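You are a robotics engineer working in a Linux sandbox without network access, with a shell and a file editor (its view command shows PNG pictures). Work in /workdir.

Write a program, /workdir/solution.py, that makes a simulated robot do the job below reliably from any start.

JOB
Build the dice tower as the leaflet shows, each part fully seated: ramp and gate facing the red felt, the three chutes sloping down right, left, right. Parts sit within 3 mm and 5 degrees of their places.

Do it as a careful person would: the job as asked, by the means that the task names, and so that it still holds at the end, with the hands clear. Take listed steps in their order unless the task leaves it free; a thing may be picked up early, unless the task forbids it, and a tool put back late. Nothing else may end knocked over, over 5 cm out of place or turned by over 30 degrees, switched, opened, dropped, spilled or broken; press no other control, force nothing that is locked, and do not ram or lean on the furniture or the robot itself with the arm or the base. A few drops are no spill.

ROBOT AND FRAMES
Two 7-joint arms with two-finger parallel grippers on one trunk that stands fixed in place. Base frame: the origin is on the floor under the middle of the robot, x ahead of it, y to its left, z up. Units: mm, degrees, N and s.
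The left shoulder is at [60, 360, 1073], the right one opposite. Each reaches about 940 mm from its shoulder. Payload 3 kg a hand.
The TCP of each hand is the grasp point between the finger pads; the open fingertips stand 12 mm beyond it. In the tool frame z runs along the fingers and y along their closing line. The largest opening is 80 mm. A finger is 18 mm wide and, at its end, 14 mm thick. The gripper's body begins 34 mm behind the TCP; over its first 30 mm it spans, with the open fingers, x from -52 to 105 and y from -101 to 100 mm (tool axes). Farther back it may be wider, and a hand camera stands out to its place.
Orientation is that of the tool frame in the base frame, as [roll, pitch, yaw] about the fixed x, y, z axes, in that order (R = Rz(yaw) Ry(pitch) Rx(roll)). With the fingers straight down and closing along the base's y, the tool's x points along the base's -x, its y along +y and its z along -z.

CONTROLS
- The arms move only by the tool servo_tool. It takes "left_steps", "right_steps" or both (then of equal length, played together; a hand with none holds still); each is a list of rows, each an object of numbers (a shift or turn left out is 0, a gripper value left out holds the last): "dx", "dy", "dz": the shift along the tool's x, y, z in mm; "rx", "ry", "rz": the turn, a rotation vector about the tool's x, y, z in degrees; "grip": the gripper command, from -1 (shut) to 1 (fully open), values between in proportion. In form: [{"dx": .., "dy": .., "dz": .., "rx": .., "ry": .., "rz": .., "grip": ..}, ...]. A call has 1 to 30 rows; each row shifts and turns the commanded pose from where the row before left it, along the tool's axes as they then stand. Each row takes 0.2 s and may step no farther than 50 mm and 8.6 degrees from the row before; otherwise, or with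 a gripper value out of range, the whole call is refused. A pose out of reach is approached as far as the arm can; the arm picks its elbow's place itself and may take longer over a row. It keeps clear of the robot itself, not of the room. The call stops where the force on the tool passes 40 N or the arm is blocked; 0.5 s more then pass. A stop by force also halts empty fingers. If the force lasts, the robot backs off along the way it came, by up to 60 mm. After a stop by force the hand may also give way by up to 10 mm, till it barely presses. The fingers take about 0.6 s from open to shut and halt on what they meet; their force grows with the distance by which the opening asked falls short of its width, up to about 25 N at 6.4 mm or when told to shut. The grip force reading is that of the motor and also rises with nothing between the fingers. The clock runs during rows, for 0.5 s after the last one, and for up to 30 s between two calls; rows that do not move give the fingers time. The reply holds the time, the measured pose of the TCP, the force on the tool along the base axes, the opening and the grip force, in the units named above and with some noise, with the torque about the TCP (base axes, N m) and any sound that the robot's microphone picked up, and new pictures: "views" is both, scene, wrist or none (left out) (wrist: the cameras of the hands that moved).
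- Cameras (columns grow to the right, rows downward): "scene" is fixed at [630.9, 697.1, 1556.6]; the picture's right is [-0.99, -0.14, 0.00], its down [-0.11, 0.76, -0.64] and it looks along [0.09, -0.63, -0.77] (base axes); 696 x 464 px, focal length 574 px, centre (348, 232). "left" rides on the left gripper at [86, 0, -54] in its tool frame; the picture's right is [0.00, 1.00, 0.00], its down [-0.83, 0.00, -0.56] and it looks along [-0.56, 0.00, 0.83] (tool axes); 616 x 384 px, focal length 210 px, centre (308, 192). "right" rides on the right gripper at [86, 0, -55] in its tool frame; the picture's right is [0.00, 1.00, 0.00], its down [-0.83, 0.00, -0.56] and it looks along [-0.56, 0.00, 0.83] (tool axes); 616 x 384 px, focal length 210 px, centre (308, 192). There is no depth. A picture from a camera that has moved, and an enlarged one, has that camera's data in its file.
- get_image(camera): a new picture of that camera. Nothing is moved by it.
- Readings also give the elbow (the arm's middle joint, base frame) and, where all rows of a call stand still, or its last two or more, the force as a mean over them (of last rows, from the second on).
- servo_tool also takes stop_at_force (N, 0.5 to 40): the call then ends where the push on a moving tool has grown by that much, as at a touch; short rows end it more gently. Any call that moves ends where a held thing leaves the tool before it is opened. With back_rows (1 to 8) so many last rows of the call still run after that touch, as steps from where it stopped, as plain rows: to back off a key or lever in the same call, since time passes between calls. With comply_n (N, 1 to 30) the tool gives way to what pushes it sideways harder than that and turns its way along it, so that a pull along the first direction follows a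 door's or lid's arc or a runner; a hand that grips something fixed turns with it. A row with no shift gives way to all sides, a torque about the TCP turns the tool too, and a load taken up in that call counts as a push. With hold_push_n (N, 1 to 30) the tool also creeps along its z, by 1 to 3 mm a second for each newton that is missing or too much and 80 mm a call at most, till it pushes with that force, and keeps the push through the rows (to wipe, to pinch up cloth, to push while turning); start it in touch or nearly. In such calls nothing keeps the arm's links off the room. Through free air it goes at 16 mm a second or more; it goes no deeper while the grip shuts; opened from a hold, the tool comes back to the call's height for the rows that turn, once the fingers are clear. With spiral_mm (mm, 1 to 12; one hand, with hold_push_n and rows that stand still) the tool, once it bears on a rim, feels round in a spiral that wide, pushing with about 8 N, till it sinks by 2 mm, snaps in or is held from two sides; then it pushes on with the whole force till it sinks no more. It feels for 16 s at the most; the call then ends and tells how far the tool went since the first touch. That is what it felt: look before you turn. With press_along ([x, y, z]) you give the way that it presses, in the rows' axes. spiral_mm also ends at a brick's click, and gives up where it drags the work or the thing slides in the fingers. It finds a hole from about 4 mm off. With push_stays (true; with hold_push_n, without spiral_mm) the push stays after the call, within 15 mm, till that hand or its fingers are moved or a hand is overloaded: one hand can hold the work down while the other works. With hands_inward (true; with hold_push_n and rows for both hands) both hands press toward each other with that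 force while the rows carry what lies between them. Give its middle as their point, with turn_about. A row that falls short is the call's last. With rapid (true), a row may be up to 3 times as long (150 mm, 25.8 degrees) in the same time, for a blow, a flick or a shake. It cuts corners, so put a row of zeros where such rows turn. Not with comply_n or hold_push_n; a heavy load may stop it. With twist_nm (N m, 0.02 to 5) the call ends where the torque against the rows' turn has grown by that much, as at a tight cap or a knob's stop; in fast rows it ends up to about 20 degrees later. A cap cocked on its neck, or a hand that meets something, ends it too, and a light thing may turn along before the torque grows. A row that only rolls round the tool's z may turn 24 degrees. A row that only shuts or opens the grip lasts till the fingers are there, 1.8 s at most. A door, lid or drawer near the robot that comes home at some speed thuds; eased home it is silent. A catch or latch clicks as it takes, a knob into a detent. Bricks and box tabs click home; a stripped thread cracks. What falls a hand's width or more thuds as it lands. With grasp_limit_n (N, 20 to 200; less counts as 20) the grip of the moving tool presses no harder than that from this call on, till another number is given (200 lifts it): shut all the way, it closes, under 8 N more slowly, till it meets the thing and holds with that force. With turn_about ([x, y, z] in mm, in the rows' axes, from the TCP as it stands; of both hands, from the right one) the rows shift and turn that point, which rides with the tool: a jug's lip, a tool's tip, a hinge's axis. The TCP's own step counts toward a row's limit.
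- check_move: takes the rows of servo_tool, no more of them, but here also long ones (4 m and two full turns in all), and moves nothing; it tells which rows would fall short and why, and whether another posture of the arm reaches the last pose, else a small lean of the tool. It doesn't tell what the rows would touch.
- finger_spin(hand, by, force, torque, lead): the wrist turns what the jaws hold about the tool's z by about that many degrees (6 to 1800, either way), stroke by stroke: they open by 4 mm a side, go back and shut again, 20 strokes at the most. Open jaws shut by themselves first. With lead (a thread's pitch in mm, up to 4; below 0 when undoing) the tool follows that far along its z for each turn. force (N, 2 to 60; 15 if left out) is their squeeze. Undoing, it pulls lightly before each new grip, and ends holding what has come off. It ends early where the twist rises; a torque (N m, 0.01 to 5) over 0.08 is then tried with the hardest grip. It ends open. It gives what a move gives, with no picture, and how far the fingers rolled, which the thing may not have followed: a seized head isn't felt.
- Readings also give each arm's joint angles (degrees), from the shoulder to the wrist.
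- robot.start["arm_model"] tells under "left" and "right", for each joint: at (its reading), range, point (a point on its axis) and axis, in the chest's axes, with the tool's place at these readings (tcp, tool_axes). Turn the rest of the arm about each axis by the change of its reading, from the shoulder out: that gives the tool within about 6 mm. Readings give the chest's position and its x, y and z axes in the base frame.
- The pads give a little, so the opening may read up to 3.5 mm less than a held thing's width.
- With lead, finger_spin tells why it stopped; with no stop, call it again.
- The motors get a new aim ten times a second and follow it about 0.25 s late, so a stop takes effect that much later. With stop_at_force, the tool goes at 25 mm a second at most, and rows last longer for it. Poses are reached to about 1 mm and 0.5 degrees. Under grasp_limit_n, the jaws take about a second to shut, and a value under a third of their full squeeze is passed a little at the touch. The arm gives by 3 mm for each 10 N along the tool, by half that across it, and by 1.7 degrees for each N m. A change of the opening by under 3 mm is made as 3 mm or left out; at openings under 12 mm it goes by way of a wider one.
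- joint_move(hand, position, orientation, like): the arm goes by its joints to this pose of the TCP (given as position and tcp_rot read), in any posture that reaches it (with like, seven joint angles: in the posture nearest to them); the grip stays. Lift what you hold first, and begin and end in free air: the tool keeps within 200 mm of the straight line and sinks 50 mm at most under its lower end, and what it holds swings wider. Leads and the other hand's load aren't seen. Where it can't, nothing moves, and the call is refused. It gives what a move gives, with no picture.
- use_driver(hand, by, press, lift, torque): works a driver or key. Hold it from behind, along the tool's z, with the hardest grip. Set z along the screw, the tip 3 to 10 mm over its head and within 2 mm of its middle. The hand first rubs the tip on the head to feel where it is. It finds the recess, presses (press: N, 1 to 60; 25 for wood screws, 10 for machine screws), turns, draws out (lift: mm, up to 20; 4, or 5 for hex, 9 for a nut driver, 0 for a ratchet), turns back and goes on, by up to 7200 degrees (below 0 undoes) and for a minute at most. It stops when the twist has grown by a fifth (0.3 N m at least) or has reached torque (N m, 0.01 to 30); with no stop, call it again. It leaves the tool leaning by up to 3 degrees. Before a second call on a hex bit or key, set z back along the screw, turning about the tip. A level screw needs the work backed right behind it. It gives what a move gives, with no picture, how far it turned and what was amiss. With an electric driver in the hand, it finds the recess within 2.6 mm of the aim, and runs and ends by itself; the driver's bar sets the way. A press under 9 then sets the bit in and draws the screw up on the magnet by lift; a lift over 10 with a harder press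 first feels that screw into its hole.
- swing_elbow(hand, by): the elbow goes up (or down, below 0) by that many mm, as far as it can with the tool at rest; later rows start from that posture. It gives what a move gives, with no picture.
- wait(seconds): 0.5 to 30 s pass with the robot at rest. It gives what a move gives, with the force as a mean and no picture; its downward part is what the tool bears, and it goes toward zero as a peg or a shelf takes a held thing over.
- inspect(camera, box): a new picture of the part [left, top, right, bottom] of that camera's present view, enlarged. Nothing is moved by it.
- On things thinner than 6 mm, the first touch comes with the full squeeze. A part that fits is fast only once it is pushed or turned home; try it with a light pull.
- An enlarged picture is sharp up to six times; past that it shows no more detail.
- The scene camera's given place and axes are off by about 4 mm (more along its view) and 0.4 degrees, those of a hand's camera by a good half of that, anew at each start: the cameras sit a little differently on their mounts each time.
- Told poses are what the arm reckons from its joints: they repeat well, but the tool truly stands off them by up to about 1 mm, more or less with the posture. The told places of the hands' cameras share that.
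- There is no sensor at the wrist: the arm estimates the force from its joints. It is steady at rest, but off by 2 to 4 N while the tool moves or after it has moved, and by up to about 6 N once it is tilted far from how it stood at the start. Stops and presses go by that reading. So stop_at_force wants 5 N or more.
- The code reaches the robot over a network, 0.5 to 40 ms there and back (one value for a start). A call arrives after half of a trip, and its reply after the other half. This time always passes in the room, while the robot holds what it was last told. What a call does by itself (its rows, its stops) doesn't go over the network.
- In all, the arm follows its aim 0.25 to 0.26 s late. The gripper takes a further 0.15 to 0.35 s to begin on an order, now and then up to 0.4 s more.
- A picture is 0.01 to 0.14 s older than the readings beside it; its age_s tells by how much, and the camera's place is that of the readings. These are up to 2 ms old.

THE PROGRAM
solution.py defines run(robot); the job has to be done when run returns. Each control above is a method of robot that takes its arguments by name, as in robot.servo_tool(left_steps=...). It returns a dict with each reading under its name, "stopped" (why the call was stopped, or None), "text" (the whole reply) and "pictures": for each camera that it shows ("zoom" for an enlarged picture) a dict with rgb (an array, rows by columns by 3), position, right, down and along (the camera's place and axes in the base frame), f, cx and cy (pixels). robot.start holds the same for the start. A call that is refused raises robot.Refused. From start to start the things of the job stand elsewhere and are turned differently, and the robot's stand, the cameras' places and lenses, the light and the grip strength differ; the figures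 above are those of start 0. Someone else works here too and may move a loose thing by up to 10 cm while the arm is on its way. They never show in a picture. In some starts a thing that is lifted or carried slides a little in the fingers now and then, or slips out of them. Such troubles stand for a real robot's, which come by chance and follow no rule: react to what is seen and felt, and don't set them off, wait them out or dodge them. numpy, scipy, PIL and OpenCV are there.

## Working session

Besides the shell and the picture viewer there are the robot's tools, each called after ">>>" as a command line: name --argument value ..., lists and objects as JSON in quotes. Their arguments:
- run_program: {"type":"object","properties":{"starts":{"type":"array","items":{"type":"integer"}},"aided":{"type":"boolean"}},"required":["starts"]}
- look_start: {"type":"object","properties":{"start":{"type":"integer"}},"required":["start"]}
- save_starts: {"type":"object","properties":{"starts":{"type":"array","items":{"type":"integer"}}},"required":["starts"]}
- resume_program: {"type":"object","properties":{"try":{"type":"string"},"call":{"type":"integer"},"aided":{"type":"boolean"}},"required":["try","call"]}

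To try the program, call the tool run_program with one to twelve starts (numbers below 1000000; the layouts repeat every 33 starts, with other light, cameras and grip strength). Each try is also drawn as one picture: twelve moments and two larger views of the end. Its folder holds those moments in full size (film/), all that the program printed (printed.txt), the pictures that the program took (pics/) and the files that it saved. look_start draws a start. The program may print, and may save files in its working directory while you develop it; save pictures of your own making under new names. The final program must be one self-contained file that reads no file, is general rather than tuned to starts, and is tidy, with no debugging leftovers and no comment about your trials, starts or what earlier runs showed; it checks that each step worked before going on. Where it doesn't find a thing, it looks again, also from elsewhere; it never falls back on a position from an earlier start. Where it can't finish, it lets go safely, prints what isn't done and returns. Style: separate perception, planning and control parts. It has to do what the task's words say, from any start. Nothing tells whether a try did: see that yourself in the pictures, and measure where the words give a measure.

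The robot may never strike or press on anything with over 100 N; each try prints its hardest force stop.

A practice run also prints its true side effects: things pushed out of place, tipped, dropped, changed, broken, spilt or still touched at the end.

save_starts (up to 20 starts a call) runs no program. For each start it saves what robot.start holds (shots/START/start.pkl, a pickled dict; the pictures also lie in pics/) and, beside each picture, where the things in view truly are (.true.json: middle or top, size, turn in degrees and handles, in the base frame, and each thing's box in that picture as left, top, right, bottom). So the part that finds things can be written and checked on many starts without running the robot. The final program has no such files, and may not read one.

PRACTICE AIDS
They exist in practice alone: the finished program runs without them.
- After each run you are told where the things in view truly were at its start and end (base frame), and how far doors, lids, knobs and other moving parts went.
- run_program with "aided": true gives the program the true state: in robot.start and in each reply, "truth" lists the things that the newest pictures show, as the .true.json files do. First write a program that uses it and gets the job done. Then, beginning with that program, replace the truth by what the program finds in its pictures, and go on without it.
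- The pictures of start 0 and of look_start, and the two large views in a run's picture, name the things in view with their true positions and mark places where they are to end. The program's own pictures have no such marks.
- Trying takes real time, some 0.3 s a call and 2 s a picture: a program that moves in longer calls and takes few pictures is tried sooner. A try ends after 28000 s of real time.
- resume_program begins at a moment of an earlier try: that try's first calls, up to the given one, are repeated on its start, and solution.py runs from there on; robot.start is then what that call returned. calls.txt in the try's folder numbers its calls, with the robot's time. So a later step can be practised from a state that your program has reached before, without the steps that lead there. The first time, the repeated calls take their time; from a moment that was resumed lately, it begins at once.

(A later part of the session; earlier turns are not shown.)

```bash
cd /workdir; ls runs/010_start3; cat runs/010_start3/log.txt | head -150; echo ------; cat runs/010_start3/printed.txt | tail -40
```

```text
calls.pkl
calls.txt
film
film.png
log.txt
pics
printed.txt
solution.py
    #1 get_image t=None
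   move r 10 [0.4 0.2 0.3 0.0 0.0 0.0]  [1.4 0.1 -1.5] 79.9 [2 -31 -13 147 -8 64 -6]
   move l 3 [0.0 0.1 0.0 -0.0 -0.0 0.0]  [0.6 -0.3 0.0] 79.9 [2 -14 4 130 1 63 5]
   move l 7 [0.42 0.0 -0.21 0.0 0.0 0.1]  [-1.2 -1.8 1.4] 79.9 [4 16 6 112 0 60 10]
    #5 get_image t=None
   look False [0.56 0.03] 210
    #6 inspect t=None
   look False [0.61 0.04] 560
   move l 15 [0.0 -0.34 -0.25 -0.0 -0.1 -0.03]  [-0.2 -0.6 -1.2] 79.9 [-1 28 11 100 -24 58 -67]
    #8 get_image t=None
   look False [1.34 0.04] 210
    #9 inspect t=None
   look False [1.34 0.05] 645
   move l 14 [-0.22 -0.27 0.99 0.11 -0.08 -0.06]  [-0.4 0.0 0.5] 79.9 [-5 33 22 98 -41 33 -128]
    #11 get_image t=None
   look False [1.26 0.04] 210
    #12 inspect t=None
   look False [1.26 0.04] 588
   move l 25 [-0.18 -0.1 0.03 -0.19 -0.0 0.05]  [-0.7 -1.2 0.3] 79.9 [27 23 0 114 -13 31 37]
    #14 get_image t=None
   look False [0.4 0.11] 210
    #15 inspect t=None
   look False [0.33 0.12] 498
   move l 16 [-0.2 0.5 1.1 0.2 -0.1 -0.2]  [0.3 -0.2 0.6] 79.9 [5 -32 -15 147 -9 64 -5]
   move r 3 [0.0 -0.1 -0.1 0.0 0.0 0.0]  [-0.8 0.1 -0.5] 79.9 [2 -31 -13 147 -8 64 -6]
   move r 14 [0.22 0.5 -0.91 -0.1 0.1 -0.09]  [0.7 -0.6 -0.4] 79.9 [19 23 5 102 1 63 23]
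    #19 get_image t=None
   look False [0.53 0.05] 210
    #20 inspect t=None
   look False [0.64 0.07] 575
   move r 15 [0.2 -0.36 0.25 0.0 -0.19 0.05]  [-0.7 -0.4 -0.6] 79.9 [12 29 11 96 -22 62 -56]
    #22 get_image t=None
   look False [0.23 0.04] 210
    #23 inspect t=None
   look False [0.23 0.03] 653
   move r 14 [-0.5 0.61 0.19 -0.08 0.11 0.16]  [-0.1 -1.6 -0.6] 79.9 [5 31 21 101 -42 34 -122]
    #25 get_image t=None
   look False [0.37 0.06] 210
    #26 inspect t=None
   look False [0.27 0.05] 564
calibrated 0.73 [715.0 71.1 760.9 y-89.0 l0.0] [717.5 71.4 748.1 y91.0 l0.0] [1026.3 68.3 891.3 y-9.0 l28.0] [0.5 0.73 -0.32] [2.32 -0.24 7.38]
 found ramp [575.2 224.5 765.1 y-117.3 l0.8] [0.83]
 found crown [715.9 -75.5 762.5 y22.1 l0.3] [0.78]
 found fence [684.3 303.5 763.7 y179.2 l0.3] [0.78 0.67]
 found chute [565.1 -11.4 761.8 y-144.1 l0.4] [0.75 0.65 0.62 0.68]
 found chute [686.6 243.5 761.7 y-162.6 l0.3] [0.74 0.67 0.63 0.66]
 found gatehouse [817.2 -41.8 777.6 y-94.9 l1.2] [0.73 0.67 0.68 0.66]
 found chute [727.6 -172.2 761.4 y8.0 l1.2] [0.7 0.62 0.56 0.61]
 found storey [813.4 182.9 766.8 y97.9 l1.0] [0.71]
 found storey [841.6 280.3 766.6 y155.7 l1.3] [0.67]
stock 0 9 [715.0 71.1 760.9 y-89.0 l0.0]
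RAMP ramp [575.2 224.5 765.1 y-117.3 l0.8] right final [0.0 10.25 23.03] lean 31 30 yaw 153 -179
   move r 15 [0.38 0.93 0.87 0.12 0.15 -0.05]  [-0.4 -0.5 0.6] 79.9 [46 62 13 63 -49 60 -74]
    #31 get_image t=None
   look False [0.36 0.03] 210
    #32 inspect t=None
   look False [0.36 0.03] 640
  part 0.92 [-0.76 0.11 -0.16 0.46 0.87 -0.05]
  ways [0.96] 0.83
   move r 13 [0.48 -0.12 0.45 0.06 -0.15 0.05]  [-0.1 -1.2 1.4] 65.0 [46 67 12 60 -50 58 -73]
   shut 44.5 25.9 
   move r 6 [-0.3 0.0 -0.8 0.0 0.0 0.0]  [-1.3 -0.5 -2.3] 44.5 [46 64 12 62 -49 59 -74]
   move r 18 [0.18 0.11 -0.39 0.15 -0.01 -0.12]  [0.9 -0.7 0.7] 44.5 [23 66 15 62 -52 34 -116]
    #37 inspect t=None
   look False [0.63 0.07] 346
  in hand 0.94 1 [-0.02 -0.0 -0.07 0.02 -0.21 0.07]
  tower 0.72 [0.47 0.76 -0.79 -0.0 0.07 -0.01]
   move r 9 [-0.4 -0.17 0.08 -0.14 0.02 0.14]  [1.1 -2.8 0.5] 44.5 [23 68 15 61 -52 33 -116]
    #39 inspect t=None
   look False [0.63 0.05] 390
  in hand 0.94 1 [-0.01 0.01 0.28 0.04 0.08 0.08]
  tower 0.74 [0.02 -0.08 -0.2 -0.0 0.08 0.01]
   move r 10 [-0.14 0.15 1.43 0.02 -0.03 0.02]  [0.1 -1.3 2.2] 44.5 [23 70 15 60 -52 33 -116]
  seat [0 0] [-0.15 -0.13 0.63] 0.02 0.04
   move r 9 [-0.2 -0.1 -0.1 0.0 0.0 0.0]  [0.2 -1.8 -3.2] 65.3 [22 64 16 64 -51 34 -117]
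    #43 inspect t=None
   look False [0.66 0.06] 472
  tower 0.68 [-0.09 -0.1 -0.16 -0.01 0.1 -0.05]
  placed 0.92 [-0.45 -0.03 0.41] 0.13 0.2
GATEHOUSE gatehouse [817.2 -41.8 777.6 y-94.9 l1.2] right final [0.0 -1.2 45.29] lean 19 20 yaw 175 -179
   move r 9 [0.0 -0.27 0.23 -0.0 -0.17 0.11]  [-0.8 1.0 -0.3] 65.3 [10 62 22 65 -40 43 -131]
    #48 get_image t=None
   look False [0.9 0.13] 210
    #49 inspect t=None
   look False [0.9 0.14] 537
  part 0.83 [0.77 -0.05 -0.88 -1.09 -0.27 -0.04]
  ways [0.88 0.83 0.8 0.82] 0.05
   move r 13 [0.28 0.28 -0.24 0.15 0.29 -0.28]  [0.2 0.6 1.2] 76.3 [12 68 21 60 -41 42 -130]
   shut 55.6 26.0 
   move r 6 [0.3 0.5 0.2 0.0 0.0 0.0]  [2.3 -2.7 -1.4] 55.6 [11 65 21 61 -41 43 -130]
   move r 16 [-0.02 -0.4 -0.42 -0.11 -0.06 -0.01]  [0.9 -1.2 0.0] 55.6 [20 64 23 60 -41 46 -128]
    #54 inspect t=None
   look False [0.53 0.07] 436
  in hand 0.78 1 [0.25 -0.08 -0.14 0.1 0.09 0.05]
  tower 0.58 [-0.47 0.13 -0.24 0.02 0.01 -0.06]
   move r 9 [0.0 0.19 -0.55 -0.02 -0.17 0.04]  [0.9 -2.4 0.8] 55.6 [20 65 22 60 -42 46 -127]
    #56 inspect t=None
   look False [0.41 0.1] 495
  in hand 0.75 1 [-0.14 0.18 0.15 0.04 -0.14 0.02]
  tower 0.41 [-0.25 -0.0 0.04 0.0 0.0 0.03]
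TROUBLE the base is not where it was
   move r 9 [-0.1 -0.2 0.0 0.0 0.0 0.0]  [0.9 -0.9 -1.2] 55.6 [19 62 23 61 -41 47 -128]
   move r 47 [0.83 -0.5 0.79 -0.1 0.29 0.46]  [1.8 -1.8 -0.7] 55.6 [17 33 2 111 27 44 58]
    #60 inspect t=None
   look False [0.62 0.07] 341
  in hand 0.73 1 [0.54 0.08 0.27 -0.06 0.16 0.06]
   move r 10 [-0.26 0.04 -0.18 0.25 -0.19 -0.11]  [1.9 1.2 0.2] 55.6 [17 35 3 112 28 40 56]
    #62 servo_tool t=117.8 t: 117.8 | left_position: [430.0, 440.6, 1083.9] | left_tcp_rot: [179.8, 0.1, 179.8] | left_force: [0.6, 0.3, 1.2] | left_moment: [-0.09, 0.27, -0.33] | left_grip_width: 79.9 | left_grasp_force: 0.1 | left_joint angles: [4.6, -31.8, -15.3, 146.9, -9.1, 64.2, -4.7] | left_elbow: [-37.1, 390.0, 1383.2] | right_position: [613.6, -130.5, 793.7] | right_tcp_rot: [-179.9, -19.4, 119.6] | right_force: [1.0, -0.8, 0.4] | right_m
   move r 6 [-0.26 -0.36 1.82 -0.2 -0.01 -0.18] stopped in row 5 (right hand): the force on the tool changed by as much as was asked; the commanded pose now lies on the row's line, as far along as the tool got [1.0 -0.8 0.4] 55.6 [17 36 2 111 28 40 57]
   move r 10 [0.04 -0.04 -0.6 0.0 0.0 0.0]  [2.1 -2.3 -1.2] 75.8 [17 30 2 112 27 44 59]
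    #65 inspect t=None
   look False [0.47 0.06] 524
  part 0.78 [-0.1 -0.12 -0.24 0.08 0.01 0.04]
  ways [0.82 0.77 0.74 0.76] 0.1
   move r 5 [0.4 -0.1 0.15 0.09 0.05 -0.0]  [1.4 -0.2 -1.1] 75.8 [17 28 1 112 26 46 60]
   move r 11 [0.21 0.36 -0.09 0.0 0.0 0.1]  [-0.4 -0.5 0.6] 79.7 [20 23 5 102 2 62 23]
    #69 get_image t=None
   look False [0.52 0.07] 210
   move r 15 [-0.61 -0.5 0.47 -0.1 0.0 -0.1]  [-0.4 0.0 0.1] 79.7 [13 29 11 96 -22 63 -56]
    #71 get_image t=None
   look False [0.55 0.07] 210
   move r 14 [0.69 -0.12 -0.59 0.2 0.18 -0.02]  [-1.4 -2.6 1.0] 79.7 [6 31 21 101 -42 33 -121]
    #73 get_image t=None
   look False [0.66 0.07] 210
   move r 26 [-0.6 1.1 1.7 -0.3 -0.1 -0.2]  [1.5 -0.9 -1.9] 79.7 [-23 -31 10 147 5 64 -16]
   move l 3 [0.2 0.0 -0.1 -0.0 0.0 0.0]  [0.6 -1.1 0.4] 79.9 [5 -32 -15 147 -9 64 -5]
   move l 11 [0.11 -0.64 -0.39 0.1 -0.1 0.19]  [1.4 -0.2 1.8] 79.9 [15 16 -6 113 3 59 8]
    #77 get_image t=None
   look False [0.47 0.1] 210
   move l 15 [-0.01 -0.07 -0.53 0.0 0.1 -0.27]  [-0.8 -2.3 0.2] 79.9 [8 27 1 101 -18 56 -71]
    #79 get_image t=None
   look False [1.17 0.07] 210
   move l 14 [-0.13 0.2 0.51 0.07 0.11 0.04]  [-1.3 -0.9 0.5] 79.9 [2 31 13 100 -33 30 -132]
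    #81 get_image t=None
   look False [1.65 0.07] 210
   move l 25 [0.72 0.06 -0.04 -0.29 0.1 0.02]  [-0.3 0.0 0.3] 79.9 [38 23 -12 114 -4 30 31]
    #83 get_image t=None
   look False [0.25 0.04] 210
 found crown [715.8 -75.5 762.5 y22.0 l0.2] [0.78]
 found fence [684.4 303.6 763.5 y179.1 l0.2] [0.77 0.67]
 found chute [565.1 -11.4 761.7 y-144.0 l0.5] [0.74 0.65 0.62 0.68]
 found chute [686.6 243.6 761.6 y-162.6 l0.3] [0.74 0.67 0.63 0.66]
 found storey [813.4 182.8 767.0 y98.2 l1.2] [0.72]
 found chute [727.5 -172.1 761.5 y8.0 l1.0] [0.7 0.62 0.56 0.62]
 found gatehouse [612.9 -129.7 777.8 y29.7 l0.5] [0.68 0.63 0.58 0.64]
 found storey [841.6 280.5 766.6 y155.7 l1.3] [0.67]
stock 1 8 [715.0 71.3 760.1 y-88.9 l21.4]
GATEHOUSE gatehouse [612.9 -129.7 777.8 y29.7 l0.5] left final [0.0 0.0 45.5] lean 0 21 yaw -60 -179
   move l 11 [-0.21 0.77 0.31 0.14 -0.24 0.05]  [0.9 -1.1 -0.3] 79.9 [36 50 7 77 -8 54 -15]
    #88 get_image t=None
------
Looking again: the base is not where it was
Looking again: the base is not where it was
Looking again: no ramp in sight and in reach
Looking again: no ramp in sight and in reach
Looking again: no gatehouse in sight and in reach
Looking again: no gatehouse in sight and in reach
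        ~~~^^^^^^^^^^^^^^^^^^^
  File "solution.py", line 52, in gap
    twist = twist_between(A, B)
  File "solution.py", line 47, in twist_between
    return np.r_[B[:3, 3] - A[:3, 3], Rotation.from_matrix(B[:3, :3] @ A[:3, :3].T).as_rotvec()]
                                      ~~~~~~~~~~~~~~~~~~~~^^^^^^^^^^^^^^^^^^^^^^^^^
  File "scipy/spatial/transform/_rotation.pyx", line 1143, in scipy.spatial.transform._rotation.Rotation.from_matrix
ValueError: Non-positive determinant (left-handed or null coordinate frame) in rotation matrix 0: [[-4.28750519e-17 -2.79171044e-15  2.07008459e-19]
 [-9.54082565e-19 -6.21228929e-17  4.60648215e-21]
 [-4.86826443e-19 -3.16985847e-17  2.35048559e-21]].
```

```bash
cd /workdir; wc -l src/*; cat src/a_geom.py src/b_kit.py
```

```text
   78 src/a_geom.py
  361 src/b_kit.py
  284 src/c_see.py
  307 src/d_find.py
   97 src/e_arm.py
  272 src/f_plan.py
  106 src/g_act.py
  299 src/h_job.py
   22 src/z_dev.py
 1826 total
import itertools

import cv2
import numpy as np
from scipy import ndimage
from scipy.linalg import block_diag
from scipy.spatial import ConvexHull
from scipy.spatial.transform import Rotation

# ======================================================================================
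# Geometry: poses are 4 x 4 matrices in mm, angles are in degrees
# ======================================================================================

UP = np.array([0.0, 0.0, 1.0])


def turn(axis, degrees):
    """Pose that turns about the x, y or z axis."""
    return pose(Rotation.from_euler(axis, degrees, degrees=True).as_matrix())


def shift(x=0.0, y=0.0, z=0.0):
    return pose(position=(x, y, z))


def pose(rotation=np.eye(3), position=(0, 0, 0)):
    result = np.eye(4)
    result[:3, :3], result[:3, 3] = rotation, position
    return result


def inverse(T):
    return pose(T[:3, :3].T, -T[:3, :3].T @ T[:3, 3])


def apply(T, points):
    return np.asarray(points, float) @ T[:3, :3].T + T[:3, 3]


def nudged(T, twist):
    """T shifted by twist[:3] and turned about its own origin by twist[3:] (radians)."""
    return pose(Rotation.from_rotvec(twist[3:]).as_matrix() @ T[:3, :3], T[:3, 3] + twist[:3])


def twist_between(A, B):
    """The twist for which nudged(A, twist) is B."""
    return np.r_[B[:3, 3] - A[:3, 3], Rotation.from_matrix(B[:3, :3] @ A[:3, :3].T).as_rotvec()]


def gap(A, B):
    """Distance and angle between two poses."""
    twist = twist_between(A, B)
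    return np.linalg.norm(twist[:3]), np.degrees(np.linalg.norm(twist[3:]))


def yaw_of(T):
    return np.degrees(np.arctan2(T[1, 0] - T[0, 1], T[0, 0] + T[1, 1]))


def lean_of(T):
    return np.degrees(np.arccos(np.clip(T[2, 2], -1, 1)))


def unit(vectors):
    return vectors / np.maximum(np.linalg.norm(vectors, axis=-1, keepdims=True), 1e-9)


def wrap(degrees):
    return (degrees + 180) % 360 - 180


def log(*items):  # DEV
    def show(x):  # DEV
        if hasattr(x, "pose"):  # DEV
            return f"[{x.middle[0]:.1f} {x.middle[1]:.1f} {x.middle[2]:.1f} y{yaw_of(x.pose):.1f} l{lean_of(x.pose):.1f}]"  # DEV
        return str(np.round(x, 2).tolist()).replace(",", "") if isinstance(x, (np.ndarray, float, np.floating, tuple)) else str(x)  # DEV
    LOG.append(" ".join(map(show, items)))  # DEV
LOG = []  # DEV
from a_geom import *
#--


# ======================================================================================
# The kit: every thing is a union of convex blocks. Its origin is the middle of its
# underside; seen from the felt, x points right and y away.
# ======================================================================================

def box(x, y, z):
    return np.array(list(itertools.product(x, y, z)), float)


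def bar(section, x):
    """A (y, z) section drawn out along x."""
    return np.array([(end, y, z) for end in x for y, z in section], float)


def mirrored(block):
    return [block, block * [-1, 1, 1]]


def around(block, quarters=range(4)):
    return [apply(turn("z", 90 * quarter), block) for quarter in quarters]


class Blocks:
    """Convex blocks that points and rays can be tested against."""

    def __init__(self, blocks):
        self.blocks = blocks
        self.faces = [np.unique(ConvexHull(block).equations.round(5) + 0.0, axis=0) for block in blocks]
        most = max(len(faces) for faces in self.faces)
        self.planes = np.array([np.resize(faces, (most, 4)) for faces in self.faces], np.float32)
        corners = np.vstack(blocks)
        self.corners = corners[ConvexHull(corners).vertices]
        self.middle = (corners.min(0) + corners.max(0)) / 2
        self.size = np.ptp(corners, axis=0)
        self.radius = np.linalg.norm(corners - self.middle, axis=1).max()

    def outside(self, points):
        """Roughly how far points lie outside; below zero inside."""
        return (np.tensordot(points, self.planes[..., :3], (-1, -1)) + self.planes[..., 3]).max(-1).min(-1)

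    def cast(self, origin, rays):
        """Distance, surface normal and block number where each ray first hits."""
        slope = np.tensordot(self.planes[..., :3], rays.astype(np.float32), (-1, -1))
        slope[np.abs(slope) < 1e-7] = 1e-7
        reach = -(self.planes[..., :3] @ origin + self.planes[..., 3]).astype(np.float32)[..., None] / slope
        entries = np.where(slope < 0, reach, -np.inf)
        entry = entries.max(1)
        entry[(entry >= np.where(slope > 0, reach, np.inf).min(1)) | (entry <= 0)] = np.inf
        block, ray = entry.argmin(0), np.arange(len(rays))
        return entry[block, ray], self.planes[block, entries[block, :, ray].argmax(1), :3], block


class Shape(Blocks):
    """A thing's blocks, with points along its edges, inside it (core) and just round it (halo).

    colour: one name, or one for each block. folds: how many turns about z leave it the same.
    pinches: (closing axis, middle of the pads, width, cost) of the ways in which it may be held.
    """

    def __init__(self, name, colour, blocks, folds=1, pinches=(), spacing=2.5):
        super().__init__(blocks)
        self.name, self.folds, self.pinches = name, folds, pinches
        self.paint = [colour] * len(blocks) if isinstance(colour, str) else colour
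        self.colour = self.paint[0]
        self.edges, self.tangents = self._edge_points(spacing)
        self.twins = [turn("z", 360 / folds * k) for k in range(folds)]
        self.hull = Blocks([self.corners])
        cloud = self.middle + np.random.default_rng(0).uniform(-1, 1, (6000, 3)) * (self.size / 2 + 8)
        rim = self.edges[self.hull.outside(self.edges) > -0.1]
        self.feet = np.vstack([self.corners, rim[::len(rim) // 80 + 1]])
        self.core = cloud[self.outside(cloud) < -1][:200]
        self.halo = cloud[np.abs(self.hull.outside(cloud) - 5) < 3][:200]

    def _edge_points(self, spacing):
        points, tangents = [], []
        for block, faces in zip(self.blocks, self.faces):
            on_face = np.abs(block @ faces[:, :3].T + faces[:, 3]) < 0.01
            for i, j in itertools.combinations(range(len(block)), 2):
                length = np.linalg.norm(block[j] - block[i])
                if (on_face[i] & on_face[j]).sum() >= 2 and length > 3:
                    count = max(int(length / spacing), 1)
                    points += [block[i] + (block[j] - block[i]) * (k + 0.5) / count for k in range(count)]
                    tangents += [(block[j] - block[i]) / length] * count
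        points, tangents = np.array(points), np.array(tangents)
        across = unit(np.cross(tangents, [0.31, 0.57, 0.76]))
        angles = np.linspace(0, 2 * np.pi, 48, endpoint=False)
        filled = np.mean([self.outside(points + 0.1 * (np.cos(a) * across + np.sin(a) * np.cross(tangents, across)))
                          < 1e-3 for a in angles], axis=0)
        crease = np.flatnonzero((np.abs(filled - 0.5) > 0.05) & (filled < 0.95))
        crease = crease[np.unique(points[crease].round(1), axis=0, return_index=True)[1]]
        return points[crease], tangents[crease]

    def rests(self):
        """The ways in which it can lie on a level top, with its middle over the origin."""
        poses, weight = {}, self.core.mean(0)
        for *normal, offset in self.hull.faces[0]:
            normal = np.array(normal)
            if self.hull.outside(weight - normal * (weight @ normal + offset)) < 0.01:
                kind = max(tuple((twin[:3, :3] @ normal).round(1)) for twin in self.twins)
                lying = pose(Rotation.align_vectors([-UP], [normal])[0].as_matrix())
                poses[kind] = shift(*-apply(lying, self.middle)[:2], -offset) @ lying
        return list(poses.values())


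OUTER, BORE, SOCKET, SOCKET_DEPTH, LIP_HEIGHT = 28.0, 23.0, 26.4, 6.3, 6.0
FLOOR, TOWER_Y, SLOT_Y, SLOT_TOP = 4.2, 47.4, -72.95, 21.5
BOARD_SIZE = (550.0, 320.0, 9.0)


def lip(z):
    """One side of the chamfered lip that the next ring slips over."""
    section = [(BORE, 0), (25.3, 0), (25.3, LIP_HEIGHT - 1.9), (24.05, LIP_HEIGHT), (BORE, LIP_HEIGHT)]
    return np.array([(side * y, y, z + rise) for side in (-1, 1) for y, rise in section])


def walls(height, quarters=range(4)):
    return (around(box((-OUTER, OUTER), (BORE, OUTER), (SOCKET_DEPTH, height)), quarters)
            + around(box((-OUTER, OUTER), (SOCKET, OUTER), (0, SOCKET_DEPTH)), quarters))


def ring_pinches(heights):
    return [(axis, np.r_[np.roll([0, aside], axis), z], 2 * OUTER, 0.7 * rank + abs(aside) / 8)
            for axis in (0, 1) for rank, z in enumerate(heights) for aside in (0, -12, 12)]


def make_base():
    blocks = [box((-36.9, 36.9), (-82.4, 82.4), (0.2, FLOOR - 0.2))]
    blocks += mirrored(box((29.6, 36.9), (-63.4, 14.05), (2, 18.95)))
    blocks += mirrored(box((29.6, 36.9), (-82.4, -63.4), (2, 20.9)))
    for side in (-1, 1):
        jamb = [(4.35, 2), (9.45, 2), (9.45, SLOT_TOP), (5.95, SLOT_TOP), (4.35, SLOT_TOP - 2.1)]
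        blocks += mirrored(bar([(SLOT_Y + side * y, z) for y, z in jamb], (22, 29.6)))
    stub = lip(FLOOR) * [1, -1, 1]
    stub[:5, 0] = 16.9
    for block in around(lip(FLOOR), (0, 1, 3)) + mirrored(stub):
        block[block[:, 2] == FLOOR, 2] -= 0.2
        blocks.append(block + [0, TOWER_Y, 0])
    felt = box((-29, 29), (-64.4, 17.3), (FLOOR - 0.2, FLOOR + 0.3))
    return Shape("base", ["grey"] * len(blocks) + ["red"], blocks + [felt], spacing=3)


def make_gatehouse():
    front = (-OUTER, -BORE)
    blocks = walls(51, (0, 1, 3)) + around(lip(51)) + [box((-17, 17), front, (35, 51))]
    blocks += mirrored(box((17, OUTER), front, (SOCKET_DEPTH, 51)))
    blocks += mirrored(box((17, OUTER), (-OUTER, -SOCKET), (0, SOCKET_DEPTH)))
    blocks += mirrored(np.array([(x, y, z) for y in front for x, z in ((17, 24.5), (17, 35), (7, 35))]))
    pinches = [pinch for pinch in ring_pinches((42, 33)) if pinch[0] == 0 or pinch[1][2] > 40]
    return Shape("gatehouse", "grey", blocks, 1, pinches)


def make_chute():
    slope = bar([(BORE, 23.1), (-1.1, 8.9), (-1.1, 7.5), (BORE, 7.5)], (-BORE, BORE))
    return Shape("chute", "orange", walls(18) + around(lip(18)) + around(slope, [1]), 1, ring_pinches((13, 16)))


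def make_crown():
    blocks = walls(18)
    for span in ((-OUTER, -16.1), (-5.9, 5.9), (16.1, OUTER)):
        blocks += around(box(span, (BORE, OUTER), (18, 26)))
    return Shape("crown", "purple", blocks, 4, ring_pinches((13, 16)))


def make_fence():
    blocks = [np.vstack([box((-29, 29), (-4, 4), (1.2, 21.9)), box((-27.8, 27.8), (-2.8, 2.8), [0])])]
    for span in ((3.05, 13), (19.1, 29)):
        blocks += mirrored(box(span, (-4, 4), (21.9, 28.8)))
    pinches = [(0, (0, y, z), 58.0, max(z - 27, 0) / 3 + abs(y) / 4)
               for z in (16, 23, 28, 30) for y in (0, -7, 7, -8.5, 8.5)]
    return Shape("fence", "purple", blocks, 2, pinches + [(1, (x, 0, 16), 8.0, 1) for x in (0, -15, 15)], spacing=2)


def make_ramp():
    wedge = bar([(-22.5, 0), (22.5, 0), (22.5, 32), (15, 32), (-22.5, 1.9)], (-22.5, 22.5))
    pinches = [(0, (0, y, z), 45.0, 0.7 * rank)
               for rank, (y, z) in enumerate(((10, 17.5), (12, 20), (8, 12), (12, 13), (0, 9), (15, 26)))]
    pinches += [(2, (x, y, 16), 32.0, 2) for x in (-12, 0, 12) for y in (10, 14)]
    return Shape("ramp", "orange", [wedge], 1, pinches, spacing=1.5)


def make_board():
    half_x, half_y, thickness = BOARD_SIZE[0] / 2, BOARD_SIZE[1] / 2, BOARD_SIZE[2]
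    mat = box((6.2 - half_x, half_x - 6.2), (6.2 - half_y, half_y - 6.2), (-0.3, 0))
    return Shape("board", "green", [mat], 2, spacing=thickness)


BASE, BOARD, RAMP, GATEHOUSE = make_base(), make_board(), make_ramp(), make_gatehouse()
CHUTE, CROWN, FENCE = make_chute(), make_crown(), make_fence()
STOREY = Shape("storey", "grey", walls(30) + around(lip(30)), 4, ring_pinches((18,)))
FELT = Blocks(BASE.blocks[-1:])


class Step:
    """One step of the leaflet: a part and its place on the base.

    entry: how deep it slides in. snug: whether it has under a millimetre of play.
    follows: how much of the part below's offset it takes over. back: how far it is aimed behind that.
    """

    def __init__(self, label, shape, y, z, entry=LIP_HEIGHT, yaw=0, snug=False, follows=0.7, back=0.0):
        self.label, self.shape, self.entry = label, shape, entry
        self.snug, self.follows, self.back = snug, follows, back
        self.place = shift(0, y, FLOOR + z) @ turn("z", yaw)


LEAFLET_STEPS = [
    Step("ramp", RAMP, TOWER_Y, 0, snug=True, follows=0),
    Step("gatehouse", GATEHOUSE, TOWER_Y, 0, entry=32 - SOCKET_DEPTH, snug=True, follows=1, back=0.5),
    Step("first chute", CHUTE, TOWER_Y, 51),
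    Step("first storey", STOREY, TOWER_Y, 69),
    Step("second chute", CHUTE, TOWER_Y, 99, yaw=180),
    Step("second storey", STOREY, TOWER_Y, 117),
    Step("third chute", CHUTE, TOWER_Y, 147),
    Step("crown", CROWN, TOWER_Y, 165),
    Step("fence", FENCE, SLOT_Y, 0, entry=SLOT_TOP - FLOOR, snug=True, follows=0),
]


class Body:
    """A shape at a pose in the robot's base frame."""

    def __init__(self, shape, where):
        self.shape, self.pose = shape, where
        self.lead = 1.0  # by how much this pose has beaten its look-alikes

    @property
    def middle(self):
        return apply(self.pose, self.shape.middle)

    @property
    def top(self):
        return apply(self.pose, self.shape.corners)[:, 2].max()

    def cast(self, origin, rays):
        distance, normal, block = self.shape.cast(apply(inverse(self.pose), origin), rays @ self.pose[:3, :3])
        return distance, normal @ self.pose[:3, :3].T, block

    def hides(self, origin, points):
        """Which points lie behind this body, seen from the origin."""
        rays = unit(points - origin)
        near = np.linalg.norm(np.cross(rays, self.middle - origin), axis=1) < self.shape.radius
        hidden = np.zeros(len(points), bool)
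        if near.any():
            hidden[near] = self.cast(origin, rays[near])[0] < np.linalg.norm(points[near] - origin, axis=1) - 1
        return hidden


def besides(bodies, *left_out):
    return [body for body in bodies if body is not None and body not in left_out]


# The hand, in the tool frame, as boxes ((x), (y), (z)). A finger's y counts from its pad.
FINGER = [((-9, 9), (0, 15), (-5.5, 10.5)), ((-6, 6), (0, 15), (10.5, 12.5)),
          ((-10, 10), (8, 22), (-14, -5.5)), ((-10.5, 10.5), (11, 26.5), (-34, -14))]
PALM = [((-18, 18), (-103, 103), (-45, -34)), ((-24, 24), (-104, 104), (-70, -45)),
        ((-31, 31), (-104, 104), (-110, -70)), ((-52, -28), (-17, 17), (-81, -42)),
        ((74, 110), (-14, 14), (-82, -46)), ((28, 80), (-8, 8), (-98, -62)),
        ((-48, 48), (-100, 100), (-150, -110))]
PAD_MIDDLE = 3.5


def hand_boxes(opening):
    """The corners of the fingers' boxes, then of the palm's."""
    finger = [box(*spans) + [0, opening / 2, 0] for spans in FINGER]
    return finger + [block * [1, -1, 1] for block in finger] + [box(*spans) for spans in PALM]


# ======================================================================================
# What is known of the table
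# ======================================================================================

class World:
    """The board, the leaflet, the base with the parts built on it, and the loose parts."""

    def __init__(self, board):
        self.board, self.leaflet, self.base = board, None, None
        self.built, self.loose = [], []

    @property
    def tower(self):
        """The base and what is built on it, topmost first."""
        return besides(self.built[::-1] + [self.base])

    @property
    def kit(self):
        return self.tower + self.loose

    def things(self, *without):
        return besides([self.leaflet] + self.kit, *without)

    def place(self, step):
        return self.base.pose @ step.place

    def offset(self, body, step):
        """The body's pose relative to its place in that step."""
        offsets = [inverse(self.place(step)) @ body.pose @ twin for twin in body.shape.twins]
        return max(offsets, key=np.trace)

    def aim(self, step):
        """Where the next part is to go, given how the one below it sits."""
        if not step.follows:
            return self.place(step)
        below = LEAFLET_STEPS[len(self.built) - 1]
        offset = below.place @ self.offset(self.built[-1], below) @ inverse(below.place)
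        aside = step.follows * (apply(offset, step.place[:3, 3]) - step.place[:3, 3])
        return (self.base.pose @ shift(aside[0], aside[1] + step.back) @ step.place
                @ turn("z", step.follows * yaw_of(offset)))

    def adopt_seated(self):
        """Counts as built the loose parts that sit in their places, in the leaflet's order."""
        for step in LEAFLET_STEPS[len(self.built):]:
            for body in self.loose:
                offset = self.offset(body, step)
                if (body.shape is step.shape and np.hypot(*offset[:2, 3]) < 2.7 and abs(offset[2, 3]) < 1.6
                        and gap(offset, np.eye(4))[1] < 4):
                    body.pose = self.place(step) @ shift(*offset[:2, 3]) @ turn("z", yaw_of(offset))
                    self.loose.remove(body)
                    self.built.append(body)
                    break
            else:
                return

    def beyond(self, points):
        """How far points lie outside the board, seen from above; below zero inside."""
        return (np.abs(apply(inverse(self.board.pose), points)[..., :2]) - np.array(BOARD_SIZE[:2]) / 2).max(-1)


class Relief:
    """The height of the table and of whatever stands on it, millimetre by millimetre."""

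    HALF = np.array([500, 600])

    def __init__(self, board, bodies, covered=None):
        """What the body `covered` would cover is left out: the hand that holds it can't touch that."""
        self.low, table = board.pose[:2, 3] - self.HALF, board.pose[2, 3] - BOARD_SIZE[2]
        self.heights = np.full(2 * self.HALF, table, np.float32)
        blocks = [apply(board.pose, box(*[(-size / 2, size / 2) for size in BOARD_SIZE[:2]], [0]))]
        blocks += [apply(body.pose, block) for body in bodies for block in body.shape.blocks]
        for block in sorted(blocks, key=lambda block: block[:, 2].max()):
            self._paint(block, max(block[:, 2].max(), table))
        if covered is not None:
            self._paint(apply(covered.pose, covered.shape.corners), table)
        self._widened = {}

    def _paint(self, corners, height):
        outline = cv2.convexHull(((corners[:, :2] - self.low)[:, ::-1] * 16).round().astype(np.int32))
        cv2.fillConvexPoly(self.heights, outline, float(height), shift=4)

    def cells(self, points):
        cells = (points[..., :2] - self.low + 0.5).astype(int).clip(0, 2 * self.HALF - 1)
        return cells[..., 0], cells[..., 1]

    def headroom(self, points, margin=(0, 0.0)):
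        """For each set of points, how far it could sink and keep a margin (sideways, upward) from everything."""
        if margin not in self._widened:
            self._widened[margin] = cv2.dilate(self.heights, np.ones((2 * margin[0] + 1,) * 2)) + margin[1]
        return (points[..., 2] - self._widened[margin][self.cells(points)]).min(-1)
```

```bash
cd /workdir; cat src/c_see.py
```

```text
from b_kit import *
#--


# ======================================================================================
# Perception: pictures
# ======================================================================================

MAT_CHROMA = np.array([-0.38, -0.16])  # log(red / green) and log(blue / green) in neutral light
ROOM_CHROMA = np.array([0.03, -0.06])


def soft(value, width):
    """Near 1 where the value is above zero, near 0 below."""
    return 0.5 + 0.5 * np.tanh(value / width)


class Camera:
    """What has been learnt of a camera: the error of its told place and its colour cast."""

    def __init__(self):
        self.mount = np.eye(4)
        self.cast = np.zeros(2)
        self.table = ROOM_CHROMA


class Picture:
    """A picture, its camera's pose and the robot's hand in it."""

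    def __init__(self, data, camera, tool=None, opening=0.0):
        right = unit(np.asarray(data["right"], float))
        along = unit(data["along"] - right * (right @ data["along"]))
        self.told = pose(np.c_[right, np.cross(along, right), along], data["position"])
        self.camera, self.tool = camera, tool
        self.focal, self.centre = float(data["f"]), np.array([data["cx"], data["cy"]]) - 0.5
        self.rgb = np.asarray(data["rgb"], np.float32)
        self.size = np.array(self.rgb.shape[1::-1])
        self.tone = cv2.GaussianBlur(np.sqrt(self.rgb + 8) / 6, (0, 0), 0.6)
        self.hand = None
        if tool is not None:
            blocks = hand_boxes(opening)[:2 * len(FINGER) + 1]
            padded = [block + np.sign(block - block.mean(0)) * [1.5, 0.5, 1.5] for block in blocks]
            self.hand = Body(Blocks(padded), tool)
        self._colours = {}

    @property
    def pose(self):
        return self.told @ self.camera.mount

    @property
    def origin(self):
        return self.pose[:3, 3]

    def project(self, points):
        local = apply(inverse(self.pose), points)
        return local[..., :2] / np.maximum(local[..., 2:], 1e-3) * self.focal + self.centre

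    def rays(self, pixels):
        flat = (np.asarray(pixels) - self.centre) / self.focal
        return unit(np.concatenate([flat, np.ones_like(flat[..., :1])], -1)) @ self.pose[:3, :3].T

    def on_plane(self, pixels, z):
        rays = self.rays(pixels)
        return self.origin + rays * (z - self.origin[2]) / np.minimum(rays[..., 2:], -1e-3)

    def contains(self, pixels):
        return np.all((pixels > 2) & (pixels < self.size - 3), axis=-1)

    def sees(self, points, others):
        """Which points are in the picture, and hidden neither by those bodies nor by the hand."""
        seen = self.contains(self.project(points))
        for other in list(others) + [self.hand] * (self.hand is not None):
            if seen.any():
                seen[seen] = ~other.hides(self.origin, points[seen])
        return seen

    def outline(self, bodies):
        """Mask of the pixels that the bodies cover."""
        mask = np.zeros(self.size[::-1], np.uint8)
        for body in bodies:
            for block in body.shape.blocks:
                pixels = self.project(apply(body.pose, block)).clip(-20000, 20000)
                cv2.fillConvexPoly(mask, cv2.convexHull(pixels.round().astype(np.int32)), 1)
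        return mask > 0

    def chroma(self):
        logs = np.log(cv2.GaussianBlur(self.rgb, (0, 0), 0.8) + 12)
        return logs[..., 0] - logs[..., 1], logs[..., 2] - logs[..., 1], logs.mean(2)

    def colour(self, name):
        """For each pixel, from 0 to 1, how well it suits that colour."""
        key = (*self.camera.cast, *self.camera.table)
        if key not in self._colours:
            red, blue, _ = self.chroma()
            off_table = np.hypot(red - self.camera.table[0], blue - self.camera.table[1])
            red, blue = red - self.camera.cast[0], blue - self.camera.cast[1]
            glaring = soft(self.rgb[..., 0] - 248, 4) * soft(-0.21 - blue, 0.03)
            maps = {"orange": np.maximum(soft(red - 0.2, 0.08) * soft(-0.16 - blue, 0.05), glaring),
                    "purple": soft(blue - 0.13, 0.04) * soft(red + 0.25, 0.05),
                    "red": soft(red - 0.22, 0.06) * soft(0.15 - np.abs(blue), 0.04),
                    "green": soft(-0.23 - red, 0.05) * soft(-0.06 - blue, 0.03),
                    "grey": soft(0.22 - np.abs(red + 0.01), 0.05) * soft(0.2 - np.abs(blue + 0.06), 0.04),
                    "table": soft(0.035 - off_table, 0.012)}
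            self._colours = {key: {name: value.astype(np.float32) for name, value in maps.items()}}
        return self._colours[key][name]

    def unblocked(self):
        """1 for the pixels that the robot's own hand leaves free, else 0."""
        return 1 - self.outline([self.hand] if self.hand else []).astype(np.float32)


def sample(image, pixels):
    """The image's values at an array (rows, columns, 2) of pixel positions."""
    return cv2.remap(image, np.ascontiguousarray(pixels, np.float32), None, cv2.INTER_LINEAR,
                     borderMode=cv2.BORDER_REPLICATE)


# ======================================================================================
# Perception: fitting a shape's edges to those in pictures
# ======================================================================================

class EdgeMatch:
    """A body's visible edge points in one picture, each with the picture's edges near it.

    offsets (mm across the edge) and strengths (0 to 1) hold a few candidates for each point.
    """

    CANDIDATES = 5

    def __init__(self, body, picture, others, reach):
        self.picture = picture
        points, tangents = apply(body.pose, body.shape.edges), body.shape.tangents @ body.pose[:3, :3].T
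        seen = picture.sees(points, besides(others, body))
        self.points = points[:0]
        if seen.any():
            self._keep_visible(body, points[seen], tangents[seen])
        if len(self.points):
            self._find_edges(body.shape, reach)

    def _keep_visible(self, body, points, tangents):
        """Looks just past each point on both sides: an edge shows where the two looks differ."""
        origin = self.picture.origin
        across = unit(np.cross(tangents, points - origin))
        hits = [body.cast(origin, unit(points + side * 0.15 * across - origin)) for side in (-1, 1)]
        depth = np.minimum([hit[0] for hit in hits], 1e5)
        normals = np.array([hit[1] for hit in hits])
        paint = np.where(depth < 1e5, np.array(body.shape.paint)[[hit[2] for hit in hits]], "")
        bent = (normals[0] * normals[1]).sum(1) < 0.97
        keep = depth.min(0) > np.linalg.norm(points - origin, axis=1) - 1.0
        keep &= (paint[0] != paint[1]) | ((paint[0] != "") & (bent | (np.abs(depth[0] - depth[1]) > 2)))
        self.points, self.across, self.tangents = points[keep], across[keep], tangents[keep]
        self.paint = paint[:, keep]
        lighter = np.diff(normals[:, keep, 2], axis=0)[0]
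        same = self.paint[0] == self.paint[1]
        self.lighter = np.where(same & (np.abs(lighter) > 0.5), np.sign(lighter), 0)
        self.weights = np.where(same & (self.lighter == 0), 0.35, 1.0)

    def _find_edges(self, shape, reach):
        picture = self.picture
        pixels = picture.project(self.points)
        along = picture.project(self.points + self.tangents) - pixels
        normal = unit(along)[:, ::-1] * [1, -1]
        scale = ((picture.project(self.points + self.across) - pixels) * normal).sum(1)
        normal *= np.sign(scale)[:, None]
        self.pixel = 1 / np.abs(scale)
        half = int(reach / np.median(self.pixel)) + 5
        steps = np.arange(-half, half + 1.0)
        line = pixels[:, None] + normal[:, None] * steps[:, None]
        tone = np.mean([sample(picture.tone, line + slide * along[:, None]) for slide in (-0.8, -0.4, 0, 0.4, 0.8)], 0)
        change = tone[:, 2:] - tone[:, :-2]
        contrast = np.linalg.norm(change, axis=2)
        strength = contrast ** 2 / (contrast ** 2 + 0.07 ** 2)
        strength *= np.where(change.sum(2) * self.lighter[:, None] < 0, 0.25, 1)
        for colour in set(shape.paint):
            suits = sample(picture.colour(colour), line)
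            suits = np.pad(suits, ((0, 0), (1, 1)), mode="edge")
            for side, beside in ((0, suits[:, :-4]), (1, suits[:, 4:])):
                own = (self.paint[side] == colour)[:, None]
                foreign = (self.paint[1 - side] == colour)[:, None] & ~own
                strength *= np.where(own, 0.15 + 0.85 * beside, np.where(foreign, 1 - 0.4 * beside, 1))
        before, here, after = contrast[:, :-2], contrast[:, 1:-1], contrast[:, 2:]
        offsets = steps[2:-2] + 0.5 * (before - after) / np.minimum(before - 2 * here + after, -1e-6)
        strength = strength[:, 1:-1] * ((here > before) & (here >= after))
        nearness = 1 - 0.5 * np.abs(steps[2:-2]) / half
        best = np.argsort(-strength * nearness, axis=1)[:, :self.CANDIDATES]
        self.offsets = np.take_along_axis(offsets, best, 1).clip(-half, half) * self.pixel[:, None]
        self.strengths = np.take_along_axis(strength, best, 1)

    def slopes(self, pivot):
        """How each point's offset grows with a twist of the body about the pivot."""
        return np.c_[self.across, np.cross(self.points - pivot, self.across)]


def match_edges(bodies, pictures, others, reach):
    others = besides(others, *bodies) + list(bodies)
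    matches = [EdgeMatch(body, picture, others, reach) for picture in pictures for body in bodies]
    return [match for match in matches if len(match.points)]


def stacked(matches, name):
    return np.concatenate([getattr(match, name) for match in matches])


def agreement(residuals, strengths, widths):
    return strengths * np.exp(-0.5 * (residuals / widths[:, None]) ** 2)


def solve_offsets(matches, slopes, prior, pull, spread, tries):
    """The change of parameters that lays the most edge points on picture edges.

    Robust least squares with a shrinking catch width, from several first guesses at once.
    prior is the information matrix of the parameters and pull their expected change.
    """
    every = slice(None, None, len(slopes) // 900 + 1 if tries > 1 else 1)
    offsets, strengths, weights, pixel = (stacked(matches, name)[every].astype(np.float32)
                                          for name in ("offsets", "strengths", "weights", "pixel"))
    slopes = slopes[every]
    finest = np.maximum(0.8 * pixel, 0.2)
    worth = 0.1 * weights
    scatter = np.linalg.inv(slopes.T @ slopes / len(slopes) / spread ** 2 * 3 + prior)
    guesses = np.random.default_rng(0).standard_normal((tries, len(pull))) @ np.linalg.cholesky(scatter).T
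    guesses[0] = 0
    products = (slopes[:, :, None] * slopes[:, None, :]).reshape(len(slopes), -1)
    for width in np.geomspace(0.6 * spread, 0.2 * spread, 9):
        widths = np.maximum(finest, width)
        residuals = offsets - (guesses @ slopes.T).astype(np.float32)[..., None]
        likeness = agreement(residuals, strengths, widths)
        best = likeness.argmax(2)[..., None]
        trust = np.take_along_axis(likeness, best, 2)[..., 0] * worth / widths ** 2
        errors = np.take_along_axis(residuals, best, 2)[..., 0]
        normal = (trust @ products).reshape(tries, len(pull), -1) + prior
        guesses += np.linalg.solve(normal, ((trust * errors) @ slopes + (pull - guesses) @ prior)[..., None])[..., 0]
    likeness = agreement(offsets - (guesses @ slopes.T)[..., None], strengths, widths).max(2)
    merit = likeness @ worth - 0.5 * np.einsum("ki,ij,kj->k", guesses - pull, prior, guesses - pull)
    return guesses[merit.argmax()]


def doubt(shifts, turns, axes=np.eye(3)):
    """Information matrix of a pose known to within these mm and degrees along the given axes."""
    both = np.kron(np.eye(2), axes)
    return both @ np.diag(1 / np.r_[np.broadcast_to(shifts, 3), np.radians(np.broadcast_to(turns, 3))] ** 2) @ both.T


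MOUNT_DOUBT = doubt((2.5, 2.5, 5), 0.4)


def move_together(bodies, where):
    """Moves the bodies as one, so that the first comes to that pose."""
    change = where @ inverse(bodies[0].pose)
    for body in bodies:
        body.pose = change @ body.pose


def fit(bodies, pictures, others=(), prior=doubt(8, 10), spreads=(4, 1.5, 0.6), cameras=()):
    """Moves the bodies as one till their edges lie on those in the pictures.

    The mounts of the given cameras are corrected along with them. Returns how well they match.
    """
    expected = bodies[0].pose
    priors = block_diag(prior, *[MOUNT_DOUBT] * len(cameras))
    for spread in spreads:
        matches = match_edges(bodies, pictures, others, 2 * spread)
        if not matches:
            return 0.0
        slopes = np.vstack([np.hstack([match.slopes(bodies[0].pose[:3, 3])] + [
            -match.slopes(match.picture.origin) @ np.kron(np.eye(2), match.picture.told[:3, :3])
            * (match.picture.camera is camera) for camera in cameras]) for match in matches])
        pull = np.concatenate([twist_between(bodies[0].pose, expected)]
                              + [twist_between(camera.mount, np.eye(4)) for camera in cameras])
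        change = solve_offsets(matches, slopes, priors, pull, spread, 24 if spread > 1 else 1).reshape(-1, 6)
        move_together(bodies, nudged(bodies[0].pose, change[0]))
        for camera, twist in zip(cameras, change[1:]):
            camera.mount = nudged(camera.mount, twist)
    return match_score(bodies, pictures, others)[0]


def match_score(bodies, pictures, others=(), slack=0.35):
    """The share of the bodies' visible edges that the pictures bear out, and how many those are."""
    matches = match_edges(bodies, pictures, others, 2 * slack)
    if not matches:
        return 0.0, 0.0
    widths, weights = np.maximum(0.8 * stacked(matches, "pixel"), slack), stacked(matches, "weights")
    likeness = agreement(stacked(matches, "offsets"), stacked(matches, "strengths"), widths).max(1)
    return float(likeness @ weights / weights.sum()), float(weights.sum())
```

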